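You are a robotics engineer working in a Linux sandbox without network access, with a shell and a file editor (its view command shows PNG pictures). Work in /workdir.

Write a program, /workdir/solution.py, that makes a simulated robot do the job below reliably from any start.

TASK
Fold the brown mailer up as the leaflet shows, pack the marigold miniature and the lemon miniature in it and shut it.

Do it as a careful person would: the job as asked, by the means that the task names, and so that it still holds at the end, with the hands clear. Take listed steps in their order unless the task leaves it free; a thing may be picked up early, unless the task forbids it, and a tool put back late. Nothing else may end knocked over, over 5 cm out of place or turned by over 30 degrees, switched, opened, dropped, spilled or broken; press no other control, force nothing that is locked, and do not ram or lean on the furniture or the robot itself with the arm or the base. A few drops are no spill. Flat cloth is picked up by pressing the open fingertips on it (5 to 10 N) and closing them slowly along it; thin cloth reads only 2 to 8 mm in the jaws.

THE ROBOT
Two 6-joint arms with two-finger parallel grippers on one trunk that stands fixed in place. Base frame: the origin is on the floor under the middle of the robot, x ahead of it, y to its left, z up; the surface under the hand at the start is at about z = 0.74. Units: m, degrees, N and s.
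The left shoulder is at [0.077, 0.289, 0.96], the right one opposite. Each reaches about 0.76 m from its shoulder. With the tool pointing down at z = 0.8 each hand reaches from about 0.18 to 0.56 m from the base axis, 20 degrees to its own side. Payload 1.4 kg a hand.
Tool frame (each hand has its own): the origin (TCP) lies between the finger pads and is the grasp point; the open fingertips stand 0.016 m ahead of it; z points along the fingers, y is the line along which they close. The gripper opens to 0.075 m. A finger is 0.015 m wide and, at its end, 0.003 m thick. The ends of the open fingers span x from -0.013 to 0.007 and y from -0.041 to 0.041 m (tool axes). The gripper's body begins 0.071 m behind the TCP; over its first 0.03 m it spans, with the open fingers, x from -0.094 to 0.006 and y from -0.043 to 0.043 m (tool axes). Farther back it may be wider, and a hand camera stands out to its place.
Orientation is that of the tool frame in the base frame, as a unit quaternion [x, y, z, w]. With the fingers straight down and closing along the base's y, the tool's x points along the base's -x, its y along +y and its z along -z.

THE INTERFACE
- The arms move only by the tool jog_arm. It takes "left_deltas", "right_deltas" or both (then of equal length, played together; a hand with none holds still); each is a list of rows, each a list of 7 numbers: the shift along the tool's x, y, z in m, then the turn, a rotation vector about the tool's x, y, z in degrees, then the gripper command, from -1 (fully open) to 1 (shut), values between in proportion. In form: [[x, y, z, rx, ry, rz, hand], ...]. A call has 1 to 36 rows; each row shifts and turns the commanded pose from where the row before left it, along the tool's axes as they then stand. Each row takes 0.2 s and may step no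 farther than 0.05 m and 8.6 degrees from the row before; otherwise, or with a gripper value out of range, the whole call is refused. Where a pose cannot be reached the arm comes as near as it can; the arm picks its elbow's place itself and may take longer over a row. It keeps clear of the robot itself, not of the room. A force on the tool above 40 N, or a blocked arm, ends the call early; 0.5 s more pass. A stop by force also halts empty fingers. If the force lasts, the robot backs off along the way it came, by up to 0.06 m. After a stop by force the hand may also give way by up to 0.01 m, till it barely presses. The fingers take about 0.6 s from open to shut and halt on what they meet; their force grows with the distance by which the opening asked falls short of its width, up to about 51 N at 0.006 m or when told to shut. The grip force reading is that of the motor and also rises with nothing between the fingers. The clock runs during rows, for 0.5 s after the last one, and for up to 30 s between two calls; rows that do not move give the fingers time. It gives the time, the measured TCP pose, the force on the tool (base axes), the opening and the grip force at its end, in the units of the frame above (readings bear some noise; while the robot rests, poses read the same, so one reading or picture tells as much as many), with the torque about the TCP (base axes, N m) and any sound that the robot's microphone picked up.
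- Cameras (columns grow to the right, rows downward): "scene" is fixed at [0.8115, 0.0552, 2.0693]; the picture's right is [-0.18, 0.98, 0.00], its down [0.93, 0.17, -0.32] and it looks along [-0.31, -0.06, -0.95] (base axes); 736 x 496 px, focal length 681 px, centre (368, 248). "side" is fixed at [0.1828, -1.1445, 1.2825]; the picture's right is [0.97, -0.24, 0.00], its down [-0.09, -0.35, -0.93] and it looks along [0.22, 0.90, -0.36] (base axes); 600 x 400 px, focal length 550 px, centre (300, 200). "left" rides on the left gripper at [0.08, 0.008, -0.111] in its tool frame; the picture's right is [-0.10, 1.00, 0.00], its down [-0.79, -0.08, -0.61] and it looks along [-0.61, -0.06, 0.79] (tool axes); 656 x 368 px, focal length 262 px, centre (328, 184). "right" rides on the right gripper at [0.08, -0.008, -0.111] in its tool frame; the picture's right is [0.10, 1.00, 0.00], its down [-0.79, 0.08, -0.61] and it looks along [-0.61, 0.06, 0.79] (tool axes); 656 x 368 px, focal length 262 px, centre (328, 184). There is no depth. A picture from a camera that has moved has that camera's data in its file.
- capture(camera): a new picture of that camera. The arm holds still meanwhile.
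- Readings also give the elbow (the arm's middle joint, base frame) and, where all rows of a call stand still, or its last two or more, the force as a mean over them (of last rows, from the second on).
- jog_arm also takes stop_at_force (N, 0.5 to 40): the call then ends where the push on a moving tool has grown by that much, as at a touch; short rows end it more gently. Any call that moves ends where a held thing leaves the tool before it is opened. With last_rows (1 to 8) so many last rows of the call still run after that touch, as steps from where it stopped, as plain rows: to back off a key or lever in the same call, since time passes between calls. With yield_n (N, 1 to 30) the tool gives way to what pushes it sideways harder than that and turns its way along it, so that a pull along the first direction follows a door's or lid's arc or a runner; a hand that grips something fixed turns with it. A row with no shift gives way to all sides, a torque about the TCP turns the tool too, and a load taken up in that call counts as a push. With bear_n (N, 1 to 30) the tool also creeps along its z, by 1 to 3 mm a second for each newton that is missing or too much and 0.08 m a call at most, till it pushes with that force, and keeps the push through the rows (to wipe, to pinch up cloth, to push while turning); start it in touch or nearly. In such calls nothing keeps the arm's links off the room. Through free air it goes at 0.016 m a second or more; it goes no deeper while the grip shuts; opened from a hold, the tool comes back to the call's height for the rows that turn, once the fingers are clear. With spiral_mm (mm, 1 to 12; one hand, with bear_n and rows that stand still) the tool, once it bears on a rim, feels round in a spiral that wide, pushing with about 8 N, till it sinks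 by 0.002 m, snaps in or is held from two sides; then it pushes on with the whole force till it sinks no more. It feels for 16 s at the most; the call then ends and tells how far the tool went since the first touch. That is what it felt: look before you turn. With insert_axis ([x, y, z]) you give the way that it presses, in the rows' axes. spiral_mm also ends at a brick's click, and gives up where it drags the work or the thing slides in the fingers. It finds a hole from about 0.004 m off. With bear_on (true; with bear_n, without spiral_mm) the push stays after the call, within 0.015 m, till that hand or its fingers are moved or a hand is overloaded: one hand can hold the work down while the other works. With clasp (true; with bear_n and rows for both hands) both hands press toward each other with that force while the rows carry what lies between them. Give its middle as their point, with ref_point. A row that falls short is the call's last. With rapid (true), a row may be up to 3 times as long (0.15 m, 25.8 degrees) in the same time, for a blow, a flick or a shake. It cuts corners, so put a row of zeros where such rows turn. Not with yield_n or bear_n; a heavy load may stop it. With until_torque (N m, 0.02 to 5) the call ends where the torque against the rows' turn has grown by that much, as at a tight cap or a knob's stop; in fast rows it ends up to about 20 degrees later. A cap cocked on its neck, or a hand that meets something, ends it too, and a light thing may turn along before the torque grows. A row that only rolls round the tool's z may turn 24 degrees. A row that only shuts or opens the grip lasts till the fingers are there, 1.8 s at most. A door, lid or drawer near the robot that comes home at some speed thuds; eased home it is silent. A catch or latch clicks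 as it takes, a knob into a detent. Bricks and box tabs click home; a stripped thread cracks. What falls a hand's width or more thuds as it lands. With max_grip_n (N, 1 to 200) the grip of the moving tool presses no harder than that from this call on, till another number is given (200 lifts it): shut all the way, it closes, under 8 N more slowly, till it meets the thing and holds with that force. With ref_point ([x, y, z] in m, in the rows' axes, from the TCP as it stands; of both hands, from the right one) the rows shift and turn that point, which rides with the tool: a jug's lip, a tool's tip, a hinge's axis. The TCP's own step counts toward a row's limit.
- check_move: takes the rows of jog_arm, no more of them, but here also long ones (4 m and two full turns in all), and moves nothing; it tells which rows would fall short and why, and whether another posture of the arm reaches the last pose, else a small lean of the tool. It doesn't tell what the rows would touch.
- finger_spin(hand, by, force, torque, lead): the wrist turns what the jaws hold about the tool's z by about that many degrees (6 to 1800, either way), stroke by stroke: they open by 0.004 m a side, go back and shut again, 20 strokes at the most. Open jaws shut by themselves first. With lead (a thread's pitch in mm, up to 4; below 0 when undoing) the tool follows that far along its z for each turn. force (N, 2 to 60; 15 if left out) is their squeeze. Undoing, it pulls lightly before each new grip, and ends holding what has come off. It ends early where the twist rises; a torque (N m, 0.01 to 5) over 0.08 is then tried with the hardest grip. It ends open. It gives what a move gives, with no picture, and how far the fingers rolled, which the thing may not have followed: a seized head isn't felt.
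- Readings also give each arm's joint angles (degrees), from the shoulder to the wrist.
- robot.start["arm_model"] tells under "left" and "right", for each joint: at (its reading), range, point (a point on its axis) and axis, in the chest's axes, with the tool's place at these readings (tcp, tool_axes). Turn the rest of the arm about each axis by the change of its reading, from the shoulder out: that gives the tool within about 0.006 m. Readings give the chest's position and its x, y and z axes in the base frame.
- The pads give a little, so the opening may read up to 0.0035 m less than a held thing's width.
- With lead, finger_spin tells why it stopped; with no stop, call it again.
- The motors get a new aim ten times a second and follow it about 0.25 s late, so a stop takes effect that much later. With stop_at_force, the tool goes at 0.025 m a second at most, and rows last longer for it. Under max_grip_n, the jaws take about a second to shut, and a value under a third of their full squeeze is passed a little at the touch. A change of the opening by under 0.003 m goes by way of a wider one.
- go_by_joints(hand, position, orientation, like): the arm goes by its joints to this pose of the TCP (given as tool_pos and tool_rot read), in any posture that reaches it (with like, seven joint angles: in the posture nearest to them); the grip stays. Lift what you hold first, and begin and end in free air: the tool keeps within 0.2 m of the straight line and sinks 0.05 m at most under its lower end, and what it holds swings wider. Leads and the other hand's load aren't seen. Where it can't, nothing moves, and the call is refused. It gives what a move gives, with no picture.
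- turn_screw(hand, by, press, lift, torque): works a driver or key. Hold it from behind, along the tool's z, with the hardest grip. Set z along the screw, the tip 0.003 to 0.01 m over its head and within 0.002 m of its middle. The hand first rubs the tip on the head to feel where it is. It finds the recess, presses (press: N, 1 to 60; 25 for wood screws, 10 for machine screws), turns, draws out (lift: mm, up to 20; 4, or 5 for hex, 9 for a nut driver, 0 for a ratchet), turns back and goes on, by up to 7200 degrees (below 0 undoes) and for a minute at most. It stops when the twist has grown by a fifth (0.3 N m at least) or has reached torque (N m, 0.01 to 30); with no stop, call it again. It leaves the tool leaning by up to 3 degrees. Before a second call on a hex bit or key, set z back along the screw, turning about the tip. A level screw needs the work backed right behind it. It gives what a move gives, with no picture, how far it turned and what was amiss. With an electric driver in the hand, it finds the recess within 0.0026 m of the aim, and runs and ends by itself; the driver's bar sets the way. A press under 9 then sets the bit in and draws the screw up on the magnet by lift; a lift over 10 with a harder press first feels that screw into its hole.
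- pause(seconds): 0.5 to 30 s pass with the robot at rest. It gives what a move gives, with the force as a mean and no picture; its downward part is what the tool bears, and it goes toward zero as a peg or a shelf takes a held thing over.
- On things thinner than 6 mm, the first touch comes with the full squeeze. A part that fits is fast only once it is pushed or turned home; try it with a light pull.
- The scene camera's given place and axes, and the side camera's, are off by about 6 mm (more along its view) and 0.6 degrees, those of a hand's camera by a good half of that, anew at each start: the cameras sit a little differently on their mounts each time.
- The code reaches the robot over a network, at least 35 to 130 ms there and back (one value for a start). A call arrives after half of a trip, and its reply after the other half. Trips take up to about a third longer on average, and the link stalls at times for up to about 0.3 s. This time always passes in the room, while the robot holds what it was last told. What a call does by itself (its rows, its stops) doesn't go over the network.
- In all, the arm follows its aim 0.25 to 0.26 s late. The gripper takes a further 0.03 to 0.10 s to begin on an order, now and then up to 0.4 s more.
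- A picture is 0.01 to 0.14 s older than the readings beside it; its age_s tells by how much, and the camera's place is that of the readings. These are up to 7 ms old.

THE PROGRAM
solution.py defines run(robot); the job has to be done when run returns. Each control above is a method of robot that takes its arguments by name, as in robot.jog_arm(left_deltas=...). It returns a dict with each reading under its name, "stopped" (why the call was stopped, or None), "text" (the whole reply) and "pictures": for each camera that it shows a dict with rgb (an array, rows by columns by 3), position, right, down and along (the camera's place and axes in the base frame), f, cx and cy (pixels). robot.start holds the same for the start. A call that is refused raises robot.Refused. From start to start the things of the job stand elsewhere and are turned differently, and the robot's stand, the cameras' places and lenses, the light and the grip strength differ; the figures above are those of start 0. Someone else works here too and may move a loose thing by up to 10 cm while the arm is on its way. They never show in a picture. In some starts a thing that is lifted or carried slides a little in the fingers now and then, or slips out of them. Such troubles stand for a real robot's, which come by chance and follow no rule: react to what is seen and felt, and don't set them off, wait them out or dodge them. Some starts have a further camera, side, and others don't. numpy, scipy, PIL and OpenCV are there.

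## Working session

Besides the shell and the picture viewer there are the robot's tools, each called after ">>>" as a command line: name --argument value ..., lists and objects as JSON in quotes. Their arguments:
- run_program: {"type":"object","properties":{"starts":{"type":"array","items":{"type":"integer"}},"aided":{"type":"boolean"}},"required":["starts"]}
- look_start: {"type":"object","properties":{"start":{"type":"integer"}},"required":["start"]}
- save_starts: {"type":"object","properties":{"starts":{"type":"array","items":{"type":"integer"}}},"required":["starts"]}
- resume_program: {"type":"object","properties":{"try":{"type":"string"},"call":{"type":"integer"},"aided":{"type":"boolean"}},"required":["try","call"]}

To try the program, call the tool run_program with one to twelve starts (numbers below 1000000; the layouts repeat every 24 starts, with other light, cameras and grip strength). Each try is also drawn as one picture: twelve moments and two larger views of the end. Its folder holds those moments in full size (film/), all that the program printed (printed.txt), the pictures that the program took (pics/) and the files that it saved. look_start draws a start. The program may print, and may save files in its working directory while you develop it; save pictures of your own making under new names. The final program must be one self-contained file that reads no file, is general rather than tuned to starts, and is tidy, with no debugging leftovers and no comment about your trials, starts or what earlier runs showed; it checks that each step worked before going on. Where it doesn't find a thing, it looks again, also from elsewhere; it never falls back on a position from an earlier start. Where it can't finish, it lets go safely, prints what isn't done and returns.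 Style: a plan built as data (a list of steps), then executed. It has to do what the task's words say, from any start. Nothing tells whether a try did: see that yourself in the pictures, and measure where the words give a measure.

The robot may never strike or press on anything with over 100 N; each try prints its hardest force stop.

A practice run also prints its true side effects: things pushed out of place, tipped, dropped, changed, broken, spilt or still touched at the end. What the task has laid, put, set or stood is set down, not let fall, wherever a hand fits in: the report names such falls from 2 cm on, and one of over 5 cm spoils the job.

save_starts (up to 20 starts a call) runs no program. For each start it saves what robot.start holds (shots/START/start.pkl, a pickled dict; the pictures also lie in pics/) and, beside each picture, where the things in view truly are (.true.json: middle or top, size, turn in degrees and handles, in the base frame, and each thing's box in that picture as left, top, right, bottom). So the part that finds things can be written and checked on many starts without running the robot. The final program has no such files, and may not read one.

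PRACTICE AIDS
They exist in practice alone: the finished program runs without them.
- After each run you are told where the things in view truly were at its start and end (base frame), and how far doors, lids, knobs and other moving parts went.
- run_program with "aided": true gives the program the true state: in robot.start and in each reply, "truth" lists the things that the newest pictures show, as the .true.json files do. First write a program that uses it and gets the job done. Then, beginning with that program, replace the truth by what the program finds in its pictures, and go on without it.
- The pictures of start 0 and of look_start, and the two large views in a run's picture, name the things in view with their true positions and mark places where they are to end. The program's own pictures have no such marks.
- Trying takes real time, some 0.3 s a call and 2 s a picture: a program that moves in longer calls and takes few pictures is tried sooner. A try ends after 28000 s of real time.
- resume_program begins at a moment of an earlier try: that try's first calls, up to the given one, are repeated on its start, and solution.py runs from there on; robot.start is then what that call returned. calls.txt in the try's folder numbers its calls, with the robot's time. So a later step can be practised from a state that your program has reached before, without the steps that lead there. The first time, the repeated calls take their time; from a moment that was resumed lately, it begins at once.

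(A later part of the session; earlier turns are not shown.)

```bash
cd /workdir; ls; ls src dev off; wc -l src/* dev/*.py; cat build.py
```

```text
avg.py
build.py
dev
fitarm.py
fitkp.py
geo.py
last.sh
mont.py
o.sh
off
pics
runs
shots
solution.py
src
start0
survey.py
top.py
v
z.py
dev:
__pycache__
core.py
lib.py
mot.py
mot_old.py
probe_ears.py
sim.py
vis.py

off:
blk.py
cal0.pkl
cal0.py
cal1.py
cal2.py
cal3.py
clr.py
fg3.py
fitgap.py
fitgap2.py
fr.py
gapdata.pkl
k1.py
k2.py
k3.py
k4.py
k5.py
kin.py
kp.py
log.pkl
mc.py
sph.npy
t.py
t0.py
v1.py
v2.py

src:
1_arm.py
2_mailer.py
3_see.py
   283 src/1_arm.py
    83 src/2_mailer.py
   207 src/3_see.py
   573 dev/core.py
   174 dev/lib.py
   339 dev/mot.py
   108 dev/mot_old.py
     8 dev/probe_ears.py
   146 dev/sim.py
    63 dev/vis.py
  1984 total
import glob
open('/workdir/dev/core.py','w').write(''.join(open(f).read() for f in sorted(glob.glob('/workdir/src/[0-9]*.py'))))
```

```bash
cd /workdir; cat src/1_arm.py
```

```text
"""Fold the brown mailer, pack the two miniatures in it and shut it.

Places on the mailer are in millimetres in its own frame: u runs along it, v toward the lid and z up
from the table. For the left hand u is mirrored, so one set of moves serves both sides.
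"""
from collections import namedtuple

import cv2
import numpy as np
from scipy.ndimage import map_coordinates
from scipy.optimize import least_squares
from scipy.spatial.transform import Rotation

TABLE = 0.74


class Trouble(Exception):
    """A move did not go as meant."""


# ---------------------------------------------------------------- geometry

def vec(*numbers):
    return np.array(numbers, float)


def unit(v):
    return np.asarray(v, float) / np.linalg.norm(v)


def cos_sin(degrees):
    return np.cos(np.radians(degrees)), np.sin(np.radians(degrees))


def wrap(degrees):
    return (degrees + 180) % 360 - 180


def turn_by(rotvec):
    """The matrix of a rotation vector in degrees."""
    return cv2.Rodrigues(np.radians(np.asarray(rotvec, float)))[0]


def turn_of(matrix):
    """The rotation vector, in degrees, of a matrix."""
    return np.degrees(Rotation.from_matrix(matrix).as_rotvec())


def yawed(degrees):
    return turn_by([0, 0, degrees])


def attitude(lean_u, lean_v, heading):
    """Tool axes: fingers down, camera toward the heading, and then the wrist leant toward +u and +v."""
    return turn_by([-lean_v, lean_u, 0]) @ yawed(heading) @ np.diag([1.0, -1, -1])


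# ---------------------------------------------------------------- the arms

LIMITS = np.array([[-148, 173], [-88, 118], [34, 175], [-88, 88], [2, 178], [-118, 118]], float)
STIFFNESS = vec(300, 450, 250, 13, 15, 15)           # N m per radian
FRICTION = vec(0.08, 0.2, 0.12, 0.58, 0.62, 0.65)    # degrees that a joint trails its command
PLAY = vec(0.1, 0.07, 0.04, 0.12, 0.16, 0.15)        # degrees that it trails its own reading
SAG = vec(0, 0, 0.11, 0.45, 0.42, 0)                 # degrees per N m that it gives unseen
LINKS = np.array([[0.02, 0, 0], [0, 0, 0.264], [-0.06, 0, 0.245], [0, 0, 0.0733], [0, 0, 0], [0.044, 0, 0.167]])
TIP = vec(0, 0, 0.016)

Arm = namedtuple("Arm", "position axes joints joint_axes")


def forward(sign, q):
    """The arm's pose at the joint angles q; sign is 1 for the left arm and -1 for the right."""
    local = np.array([[0, 0, -sign], [0, 1, 0], [0, 1, 0], [0, 1, 0], [-sign, 0, 0], [0, 0, -sign]], float)
    position, axes, joints, joint_axes = vec(0.06, sign * 0.3, 0.96), np.eye(3), [], []
    for axis, angle, link in zip(local, q - vec(0, 0, 0, 0, 90, 0), LINKS):
        joints.append(position)
        joint_axes.append(axes @ axis)
        axes = axes @ turn_by(axis * angle)
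        position = position + axes @ link
    return Arm(position, axes, np.array(joints), np.array(joint_axes))


def inverse(sign, position, axes):
    """Joint angles for a tool pose; they lie beyond the limits where it is out of reach."""
    wrist = position - axes @ LINKS[5] - vec(0.06, sign * 0.3, 0.96)
    azimuth = np.degrees(np.arctan2(wrist[1], wrist[0]))
    local = yawed(-azimuth) @ axes
    sway = np.degrees(np.arcsin(-local[1, 2]))
    pitch = np.degrees(np.arctan2(local[0, 2], local[2, 2])) % 360
    rest = (turn_by([0, pitch, 0]) @ turn_by([sway, 0, 0])).T @ local
    roll = np.degrees(np.arctan2(rest[1, 0], rest[0, 0]))
    c, s = cos_sin(pitch)
    out, up = np.hypot(wrist[0], wrist[1]) - 0.02 - 0.0733 * s, wrist[2] - 0.0733 * c
    upper, fore, span = 0.264, np.hypot(0.06, 0.245), np.hypot(out, up)
    bend = np.arccos(np.clip((span ** 2 - upper ** 2 - fore ** 2) / (2 * upper * fore), -1, 1))
    shoulder = np.degrees(np.arctan2(out, up) - np.arctan2(fore * np.sin(bend), upper + fore * np.cos(bend)))
    elbow = np.degrees(bend + np.arctan2(0.06, 0.245))
    return vec(-sign * azimuth, shoulder, elbow, pitch - shoulder - elbow, 90 - sign * sway, -sign * roll)


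def torques(arm, point, force):
    return (np.cross(point - arm.joints, force) * arm.joint_axes).sum(1)


def sag(sign, q):
    """How far the arm's weight bends each joint beyond its reading."""
    arm = forward(sign, q)
    masses = ((0.9, arm.joints[2:4].mean(0), 3), (0.8, arm.joints[3] / 4 + arm.joints[4] * 3 / 4, 4),
              (0.7, arm.position + arm.axes @ vec(-0.035, 0, -0.09), 6))
    return SAG * sum(torques(arm, point, vec(0, 0, -9.81 * mass)) * (np.arange(6) < n) for mass, point, n in masses)


# A fingertip place in the mailer's frame. lean: see attitude; gap: the opening; jaw: 1 or -1 puts the
# inner or outer fingertip there instead of their middle; push: the force to exert there, in N.
At = namedtuple("At", "u v z lean gap jaw push", defaults=(0, 0, None))
Pose = namedtuple("Pose", "position axes gap")

FAST, BRISK, SLOW, CREEP = 0.035, 0.02, 0.008, 0.005    # metres in a row


class Link:
    """The robot and its latest readings."""

    def __init__(self, robot):
        self.robot, self.readings, self.heard = robot, dict(robot.start), ""

    def call(self, control, **arguments):
        try:
            reply = getattr(self.robot, control)(**arguments)
        except self.robot.Refused as refusal:
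            raise Trouble(str(refusal))
        self.readings.update(reply)
        self.heard += reply["text"]
        return reply

    def wait(self, seconds):
        self.call("pause", seconds=seconds)

    def play(self, paths, **options):
        """Lead each hand through its list of poses, one pose a row, all hands together."""
        length = max(map(len, paths.values()))
        for hand, poses in paths.items():
            if min(map(hand.margin, poses)) < 0:
                raise Trouble(f"the {hand.name} hand cannot reach that far")
            poses += poses[-1:] * (length - len(poses))
        for first in range(0, length, 36):
            rows = {hand.name + "_deltas": [hand.row_to(pose) for pose in poses[first:first + 36]]
                    for hand, poses in paths.items()}
            reply = self.call("jog_arm", **rows, **options)
            if reply["stopped"] or "out of reach" in reply["text"]:
                for hand in paths:
                    hand.start_afresh()
                raise Trouble(reply["stopped"] or "a pose was out of reach")


class Hand:
    """One arm, moved by where its fingers truly are rather than by where they are read."""

    def __init__(self, link, name, mailer):
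        self.link, self.name, self.mailer = link, name, mailer
        self.sign = 1 if name == "left" else -1
        self.offsets, self.shift, self.mount = np.zeros(6), np.zeros(3), np.zeros(6)    # from calibration
        self.gap = 75
        self.start_afresh()

    def start_afresh(self):
        self.drag = np.zeros(6)    # -1 to 1: the way that each joint last moved
        self.trim = np.zeros(3)
        self.sent = self.reading
        self.wanted = self.pose

    @property
    def reading(self):
        readings = self.link.readings
        return vec(*readings[self.name + "_tool_pos"]), Rotation.from_quat(readings[self.name + "_tool_rot"]).as_matrix()

    @property
    def joints(self):
        """The joint angles, corrected for all but the calibration."""
        q = inverse(self.sign, *self.reading)
        return q + sag(self.sign, q) - PLAY * self.drag

    @property
    def arm(self):
        arm = forward(self.sign, self.joints + self.offsets)
        return arm._replace(position=arm.position + self.shift, joints=arm.joints + self.shift)

    @property
    def pose(self):
        return Pose(*self.arm[:2], self.gap)

    @property
    def opening(self):
        return 1000 * self.link.readings[self.name + "_opening"]

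    @property
    def force(self):
        return vec(*self.link.readings[self.name + "_ft_force"])

    @property
    def tip(self):
        """The fingertips' place in the mailer's frame."""
        pose = self.pose
        return 1000 * self.mailer.axes.T @ (pose.position + pose.axes @ TIP - self.mailer.centre) * vec(-self.sign, 1, 1)

    def joints_for(self, pose):
        return inverse(self.sign, pose.position + self.trim - self.shift, pose.axes) - self.offsets

    def margin(self, place):
        """Degrees left to the nearest joint limit there; below 0 it is out of reach."""
        q = self.joints_for(self.pose_at(place))
        return min((q - LIMITS[:, 0]).min(), (LIMITS[:, 1] - q).min())

    def row_to(self, pose):
        """The row that brings the fingers to a pose, leading them by what friction and weight hold back."""
        q = self.joints_for(pose)
        self.drag = np.clip(self.drag + 1.5 * (q - self.joints_for(self.wanted)) / FRICTION, -1, 1)
        position, axes = forward(self.sign, q - sag(self.sign, q) + (FRICTION + PLAY) * self.drag)[:2]
        before, before_axes = self.sent
        self.sent, self.wanted, self.gap = (position, axes), pose, pose.gap
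        row = (*before_axes.T @ (position - before), *turn_of(before_axes.T @ axes), 1 - 2 * pose.gap / 75)
        return [float(number) for number in row]

    def pose_at(self, at, mailer=None):
        if isinstance(at, Pose):
            return at
        mailer = mailer or self.mailer
        side, frame = -self.sign, mailer.axes
        lean_u, lean_v, heading = at.lean
        axes = frame @ attitude(side * lean_u, lean_v, heading if side > 0 else 180 - heading)
        tip = mailer.centre + frame @ vec(side * at.u, at.v, at.z) / 1000
        position = tip - axes @ (TIP + vec(0, side * at.jaw * at.gap / 2000, 0))
        if at.push is not None:
            q = inverse(self.sign, position - self.shift, axes)
            load = torques(forward(self.sign, q), tip - self.shift, frame @ (vec(*at.push) * vec(side, 1, 1)))
            position, axes = forward(self.sign, q + np.degrees(load / STIFFNESS))[:2]
            position = position + self.shift
        return Pose(position, axes, at.gap)

    def path(self, places, step, turn=6):
        """Poses along straight lines through the places; the tool turns the way that the joints allow."""
        poses, last = [], self.wanted
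        for goal in map(self.pose_at, places):
            q0, q1 = (inverse(self.sign, pose.position - self.shift, pose.axes) for pose in (last, goal))
            sweep = [forward(self.sign, q0 + (q1 - q0) * t).axes for t in np.linspace(0, 1, 7)]
            swing = 6 * max(np.linalg.norm(turn_of(a.T @ b)) for a, b in zip(sweep, sweep[1:]))
            shift = goal.position - last.position
            n = int(np.ceil(max(np.linalg.norm(shift) / step, swing / turn, 0.5)))
            poses += [Pose(last.position + shift * t, forward(self.sign, q0 + (q1 - q0) * t).axes, goal.gap)
                      for t in np.arange(1, n + 1) / n]
            last = goal
        return poses

    def go(self, *places, step=BRISK, turn=6, **options):
        self.link.play({self: self.path(places, step, turn)}, **options)

    def settle(self):
        """In free air: trim away what the fingertips still miss their place by."""
        wanted, pose = self.wanted, self.pose
        miss = wanted.position + wanted.axes @ TIP - pose.position - pose.axes @ TIP
        self.trim = self.trim + miss
        self.wanted = wanted._replace(position=wanted.position - miss)

    def feel(self, u, v, lean, height=0):
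        """Lower the fingertips until they touch; gives the height asked for at the touch."""
        self.go(At(u, v, height + 12, lean), step=0.012)
        self.settle()
        self.go(At(u, v, height + 6, lean), step=CREEP)
        free = self.force[2]
        for z in np.arange(height + 3, height - 9, -1.5):
            self.go(At(u, v, z, lean), step=CREEP)
            if self.force[2] > free + 2:
                return z
        raise Trouble("felt nothing under the fingers")

    def hold_down(self, u, v, lean, force=16):
        self.feel(u, v, lean, 1.5)
        self.held = At(*self.tip, lean)
        self.go(self.held._replace(push=(0, 0, -force)), step=CREEP)

    def ease_off(self):
        self.go(self.held, self.held._replace(z=self.held.z + 10), step=SLOW)
```

```bash
cd /workdir; cat src/2_mailer.py src/3_see.py
```

```text
# ---------------------------------------------------------------- the mailer

def mirrored(outline):
    return [(-u, v) for u, v in reversed(outline)]


def symmetric(outline):
    return outline + mirrored(outline)


# parent: the panel that it hangs on; hinge: a point of the crease; axis: about which it folds up
Panel = namedtuple("Panel", "parent hinge axis outline")


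def blank():
    ear = [(88.3, 55.5), (135, 55.5), (138, 59), (138, 89.5), (112, 104.5), (88.3, 105.8)]
    wing = [(82.4, 108.5), (95, 112.5), (106, 121), (116, 133), (123, 144), (128.5, 156), (128.5, 192), (82.4, 208.5)]
    tabs = [(149.5, -51.5), (202, -48.5), (202, -41), (203.6, -39), (203.6, -18), (202, -16)]
    panels = {
        "base": Panel(None, (0, 0), (0, 0), symmetric([(90.8, -53.5), (90.8, 53.5)])),
        "front": Panel("base", (0, -53.5), (-1, 0),
                       symmetric([(0.1, -96.2), (7.4, -99.3), (10.5, -106.7), (88.3, -106.7), (88.3, -53.5)])),
        "back": Panel("base", (0, 53.5), (1, 0), symmetric([(88.3, 53.5), (88.3, 107.6)])),
        "lid": Panel("back", (0, 107.6), (1, 0), symmetric([(82.4, 107.6), (82.4, 212.1)])),
        "tuck": Panel("lid", (0, 212.1), (1, 0),
                      symmetric([(78.5, 212.1), (78.5, 242), (76.3, 249), (71.7, 255.2), (66, 259.2), (59, 261)])),
    }
    for side, sign in (("right", 1), ("left", -1)):
        for name, parent, u, outline in (
                ("front ear", "front", 88.3, [(u, -v) for u, v in reversed(ear)]),
                ("back ear", "back", 88.3, ear),
                ("wing", "lid", 82.4, wing),
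                ("outer", "base", 90.8, [(90.8, -54.3), (144.9, -54.3), (144.9, 54.3), (90.8, 54.3)]),
                ("top", side + " outer", 144.9, [(144.9, -52), (149.5, -51.5), (149.5, 51.5), (144.9, 52)]),
                ("inner", side + " top", 149.5, tabs + [(u, -v) for u, v in reversed(tabs)])):
            panels[f"{side} {name}"] = Panel(parent, (sign * u, 0), (0, -sign), outline if sign > 0 else mirrored(outline))
    return panels


def rim_of(outline, spacing=5):
    """Points along an outline, each with the outline's direction there."""
    corners, points = np.array(outline, float), []
    for a, b in zip(corners, np.roll(corners, -1, 0)):
        n = max(1, round(np.linalg.norm(b - a) / spacing))
        points += [(*(a + (b - a) * (i + 0.5) / n), *unit(b - a)) for i in range(n)]
    return np.array(points)


PANELS = blank()
RIMS = {name: rim_of(panel.outline) for name, panel in PANELS.items()}


class Mailer(dict):
    """What is known of the mailer: x, y, yaw, the angle of each crease (0 is flat), and the tilt of
    the base about its back crease while the mailer lies on its back wall."""

    def __init__(self, known=()):
        super().__init__(dict.fromkeys(("x", "y", "yaw", "tilt", *PANELS), 0.0), **dict(known))

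    @property
    def centre(self):
        return vec(self["x"], self["y"], TABLE)

    @property
    def axes(self):
        return yawed(self["yaw"])

    def placings(self):
        """For each panel the matrix that takes its flat (u, v, 1) into the robot's frame."""
        placed = {None: (self.axes / 1000, self.centre + vec(0, 0, 0.00075))}
        for name, panel in PANELS.items():
            axes, origin = placed[panel.parent]
            hinge, fold = vec(*panel.hinge, 0), turn_by(vec(*panel.axis, 0) * self[name])
            if name == "base":
                hinge, fold = vec(0, 53.5, 0), turn_by([-self["tilt"], 0, 0])
            placed[name] = axes @ fold, origin + axes @ (hinge - fold @ hinge)
        return {name: np.column_stack([placed[name][0][:, :2], placed[name][1]]) for name in PANELS}


def placed(placing, points):
    return np.asarray(points) @ placing[:, :2].T + placing[:, 2]


# ---------------------------------------------------------------- pictures

def block(xs, ys, zs):
    return np.array([(x, y, z) for x in xs for y in ys for z in zs], float) / 1000


FINGER = np.vstack([block((-7, 6), (0, 3), (16,)), block((-24, 6), (0, 8), (-10,)), block((-90, 6), (0, 22), (-71,))])
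HAND_PARTS = (block((-94, 10), (-48, 48), (-68, -105)), block((-78, -10), (-34, 34), (-100, -200)))
CAMERA_PARTS = (block((72, 100), (-22, 22), (-105, -135)), block((-20, 80), (-10, 10), (-115, -130)))


class View:
    """A picture with its camera. Card tells from the grey table by warmth, the log of yellow over blue."""

    def __init__(self, picture):
        self.rgb = np.asarray(picture["rgb"])
        self.position = vec(*picture["position"])
        self.axes = Rotation.from_matrix(np.column_stack([picture[k] for k in ("right", "down", "along")])).as_matrix()
        self.focal, self.middle = picture["f"], vec(picture["cx"], picture["cy"]) - 0.5
        self.smooth = cv2.GaussianBlur(self.rgb.astype(np.float32), (0, 0), 0.8) + 6
        self.warmth = np.log(self.smooth[..., :2].mean(2) / self.smooth[..., 2])
        self.hidden = np.zeros(self.warmth.shape, np.uint8)

    def depth(self, points):
        return (points - self.position) @ self.axes[:, 2]

    def pixels(self, points):
        local = (points - self.position) @ self.axes
        return local[..., :2] / np.maximum(local[..., 2:], 0.01) * self.focal + self.middle

    def on_plane(self, pixels, height):
        rays = np.concatenate([(pixels - self.middle) / self.focal, np.ones(pixels.shape[:-1] + (1,))], -1) @ self.axes.T
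        return self.position + rays * (height - self.position[2]) / rays[..., 2:]

    @staticmethod
    def sample(image, pixels, outside=np.nan, order=1):
        return map_coordinates(image, [pixels[..., 1], pixels[..., 0]], order=order, cval=outside)

    def paint(self, image, points, value=1):
        if (self.depth(points) > 0.01).any():
            cv2.fillPoly(image, [np.round(self.pixels(points) * 8).astype(np.int32)], value, shift=3)

    def hide(self, solids, margin=7):
        """Take no notice of what these convex solids may cover."""
        mask = np.zeros_like(self.hidden)
        for corners in solids:
            if (self.depth(corners) > 0.01).any():
                cv2.fillConvexPoly(mask, cv2.convexHull(np.clip(self.pixels(corners), -5000, 5000).astype(np.int32)), 1)
        self.hidden |= cv2.dilate(mask, np.ones((2 * margin + 1,) * 2, np.uint8))

    def silhouette(self, placings):
        """Per panel the flat rim points that lie on the mailer's silhouette, with its outward normals."""
        mask, found = np.zeros_like(self.hidden), {}
        for name, panel in PANELS.items():
            self.paint(mask, placed(placings[name], panel.outline))
        for name, rim in RIMS.items():
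            points = placed(placings[name], rim[:, :2])
            pixels = self.pixels(points)
            along = self.pixels(placed(placings[name], rim[:, :2] + rim[:, 2:])) - pixels
            normals = along[:, ::-1] * [1, -1] / (np.linalg.norm(along, axis=1, keepdims=True) + 1e-9)
            normals[self.sample(mask, pixels + 3 * normals, 2, 0) == 1] *= -1
            inside, near, far = (self.sample(mask, pixels + t * normals, 2, 0) for t in (-3, 3, 5))
            keep = (inside == 1) & (near + far == 0) & (self.sample(self.hidden, pixels, 1, 0) == 0) & (self.depth(points) > 0.03)
            if keep.any():
                found[name] = rim[keep, :2], normals[keep]
        return found

    def steps(self, pixels, normals, reach):
        """How far along each normal the card ends, and whether such an end was seen."""
        offsets = np.arange(-reach - 2, reach + 2.01, 0.5)
        line = pixels[:, None] + offsets[:, None] * normals[:, None]
        warmth, hidden = self.sample(self.warmth, line), self.sample(self.hidden, line, 1, 0)
        drop = np.nan_to_num(warmth[:, :-8] - warmth[:, 8:]) * (hidden[:, :-8] + hidden[:, 8:] == 0)
        offsets = offsets[4:-4]
        best = np.argmax(np.minimum(drop, 0.3) * (1 - 0.3 * (offsets / reach) ** 2) + 0.3 * drop, 1)
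        peak = drop[np.arange(len(drop)), best]
        weights = np.maximum(drop - 0.6 * peak[:, None], 0) * (abs(offsets - offsets[best][:, None]) <= 2.5)
        return weights @ offsets / (weights.sum(1) + 1e-9), peak > 0.12


def solids_of(hand, own_view):
    """The arm as convex solids."""
    arm, half = hand.arm, hand.opening / 2000
    parts = [FINGER * vec(1, k, 1) + vec(0, k * half, 0) for k in (1, -1)] + list(HAND_PARTS[:1] if own_view else HAND_PARTS + CAMERA_PARTS)
    solids = [part @ arm.axes.T + arm.position for part in parts]
    if not own_view:
        ball = np.vstack([block((-30, 30), (-30, 30), (-30, 30)), np.eye(3) * 0.05, np.eye(3) * -0.05])
        solids += [np.vstack([a + ball, b + ball]) for a, b in zip(arm.joints[1:4], arm.joints[2:5])]
    return solids


def robust_step(slopes, misses, seen, scale, values, spreads):
    """The change of the values that best closes the misses, and the information that these give."""
    prior, change = np.diag(1 / spreads ** 2), np.zeros(len(values))
    for _ in range(6):
        weighted = slopes.T * seen / (1 + ((misses - slopes @ change) / scale) ** 2)
        change = np.linalg.solve(weighted @ slopes + prior, weighted @ misses - prior @ values)
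    return change, weighted @ slopes


def aim_camera(view, mailer, search, spreads):
    """Correct a view's camera till the mailer's outline fits. Gives the share of the outline that does,
    and the information on the camera's turn and place."""
    placings, position, axes = mailer.placings(), view.position, view.axes

    def move(values):
        view.axes, view.position = axes @ turn_by(values[:3]), position + values[3:]

    def outline():
        found = view.silhouette(placings)
        if sum(len(normals) for _, normals in found.values()) < 40:
            raise Trouble("too little of the mailer is in view")
        return (np.vstack([placed(placings[name], points) for name, (points, _) in found.items()]),
                np.vstack([normals for _, normals in found.values()]))

    def contrast(values):
        move(values)
        pixels = view.pixels(points)
        drop = view.sample(view.warmth, pixels - 6 * normals) - view.sample(view.warmth, pixels + 6 * normals)
        return np.clip(np.nan_to_num(drop), -0.3, 0.3) @ (view.sample(view.hidden, pixels, 1, 0) == 0)

    points, normals = outline()
    swings = np.arange(-search, search + 0.1, 1.25)
    values = max((vec(a, b, c, 0, 0, 0) for a in swings for b in swings for c in swings[::3] / 2), key=contrast) if search else np.zeros(6)
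    for reach in (14, 10, 7, 5, 4, 3, 3)[0 if search else 3:]:
        move(values)
        points, normals = outline()
        pixels, slopes = view.pixels(points), []
        misses, seen = view.steps(pixels, normals, reach)
        for nudge in np.diag(spreads / 100):
            move(values + nudge)
            slopes.append(((view.pixels(points) - pixels) * normals).sum(1) / nudge.sum())
        change, information = robust_step(np.array(slopes).T, misses, seen, reach / 4, values, spreads)
        values = values + change
    move(values)
    return np.mean(seen & (abs(misses) < 1.5)), information


def find_blank(view):
    """The flat blank's place in a view, by sliding and turning its shape over the table seen from above."""
    cell, size = 0.004, 141
    xs, ys = np.arange(0.0, 0.95, cell), np.arange(-0.65, 0.65, cell)
    pixels = view.pixels(np.stack([*np.meshgrid(xs, ys, indexing="ij"), np.full((len(xs), len(ys)), TABLE)], -1))
    warmth = np.where(view.sample(view.hidden, pixels, 1, 0) == 0, view.sample(view.warmth, pixels), np.nan)
    table = np.nanpercentile(warmth[(xs > 0.36) & (xs < 0.62)][:, abs(ys) < 0.45], 25)
    cardness = np.nan_to_num(np.clip((warmth - table - 0.25) / 0.12, -1, 1)).astype(np.float32)
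    found = []
    for yaw in range(-180, 180, 3):
        shape = np.zeros((size, size), np.uint8)
        for panel in PANELS.values():
            corners = np.array(panel.outline) @ yawed(yaw)[:2, :2].T / 1000 / cell + size // 2
            cv2.fillPoly(shape, [np.round(corners[:, ::-1] * 8).astype(np.int32)], 1, shift=3)
        band = 2.0 * shape - cv2.dilate(shape, np.ones((9, 9))) - 0.75 * cv2.erode(shape, np.ones((9, 9)))
        scores = cv2.matchTemplate(cardness, band.astype(np.float32), cv2.TM_CCORR) / abs(band).sum()
        i, j = np.unravel_index(scores.argmax(), scores.shape)
        found.append((scores.max(), xs[i + size // 2], ys[j + size // 2], yaw))
    return max(found)


def fit_mailer(views, mailer, spreads, reaches=(9, 6, 4, 3, 3)):
    """Refine the named figures of the mailer on its outline. Gives the share of the outline that fits."""
    names, widths = list(spreads), vec(*spreads.values())
    prior = vec(*(mailer[name] for name in names))
    for reach in reaches:
        placings = mailer.placings()
        outlines = [(view, view.silhouette(placings)) for view in views]
        outlines = [(view, found, np.vstack([n for _, n in found.values()])) for view, found in outlines if found]
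        if not outlines:
            return 0

        def project(placings):
            return [view.pixels(np.vstack([placed(placings[name], points) for name, (points, _) in found.items()]))
                    for view, found, _ in outlines]

        pixels = project(placings)
        normals = np.vstack([normals for _, _, normals in outlines])
        misses, seen = np.hstack([view.steps(x, n, reach) for (view, _, n), x in zip(outlines, pixels)])
        slopes = [((np.vstack(project(Mailer({**mailer, name: mailer[name] + width / 100}).placings())) - np.vstack(pixels))
                   * normals).sum(1) * 100 / width for name, width in spreads.items()]
        values = vec(*(mailer[name] for name in names))
        change, _ = robust_step(np.array(slopes).T, misses, seen / 4, reach / 4, values - prior, widths)
        mailer.update(zip(names, values + change))
    return np.mean((seen > 0) & (abs(misses) < 1.5))


def camera_of(hand, joints, mounted, offsets, shift, mount):
    """Where a hand's camera truly is, given its nominal place and axes in the tool's frame."""
    arm = forward(hand.sign, joints + offsets)
    return arm.position + shift + arm.axes @ (mounted[0] + mount[:3]), arm.axes @ turn_by(mount[3:]) @ mounted[1]


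def calibrate(hand, sightings):
    """Fit the arm's joint offsets, its shift and its camera's mount to where the camera was seen to be."""
    spreads = vec(1.5, 0.3, 0.3, 3.5, 2.5, 3, 0.02, 0.015, 0.005, 0.005, 0.003, 0.005, 0.35, 0.35, 0.35)

    def misses(values):
        result = [values]
        for joints, mounted, position, axes, weight in sightings:
            p, r = camera_of(hand, joints, mounted, *np.split(values * spreads, [6, 9]))
            result.append(weight @ np.concatenate([turn_of(axes.T @ r), p - position]))
        return np.concatenate(result)

    start = np.concatenate([hand.offsets, hand.shift, hand.mount]) / spreads
    fit = least_squares(misses, start, loss="soft_l1", f_scale=2, max_nfev=12)
    hand.offsets, hand.shift, hand.mount = np.split(fit.x * spreads, [6, 9])
```

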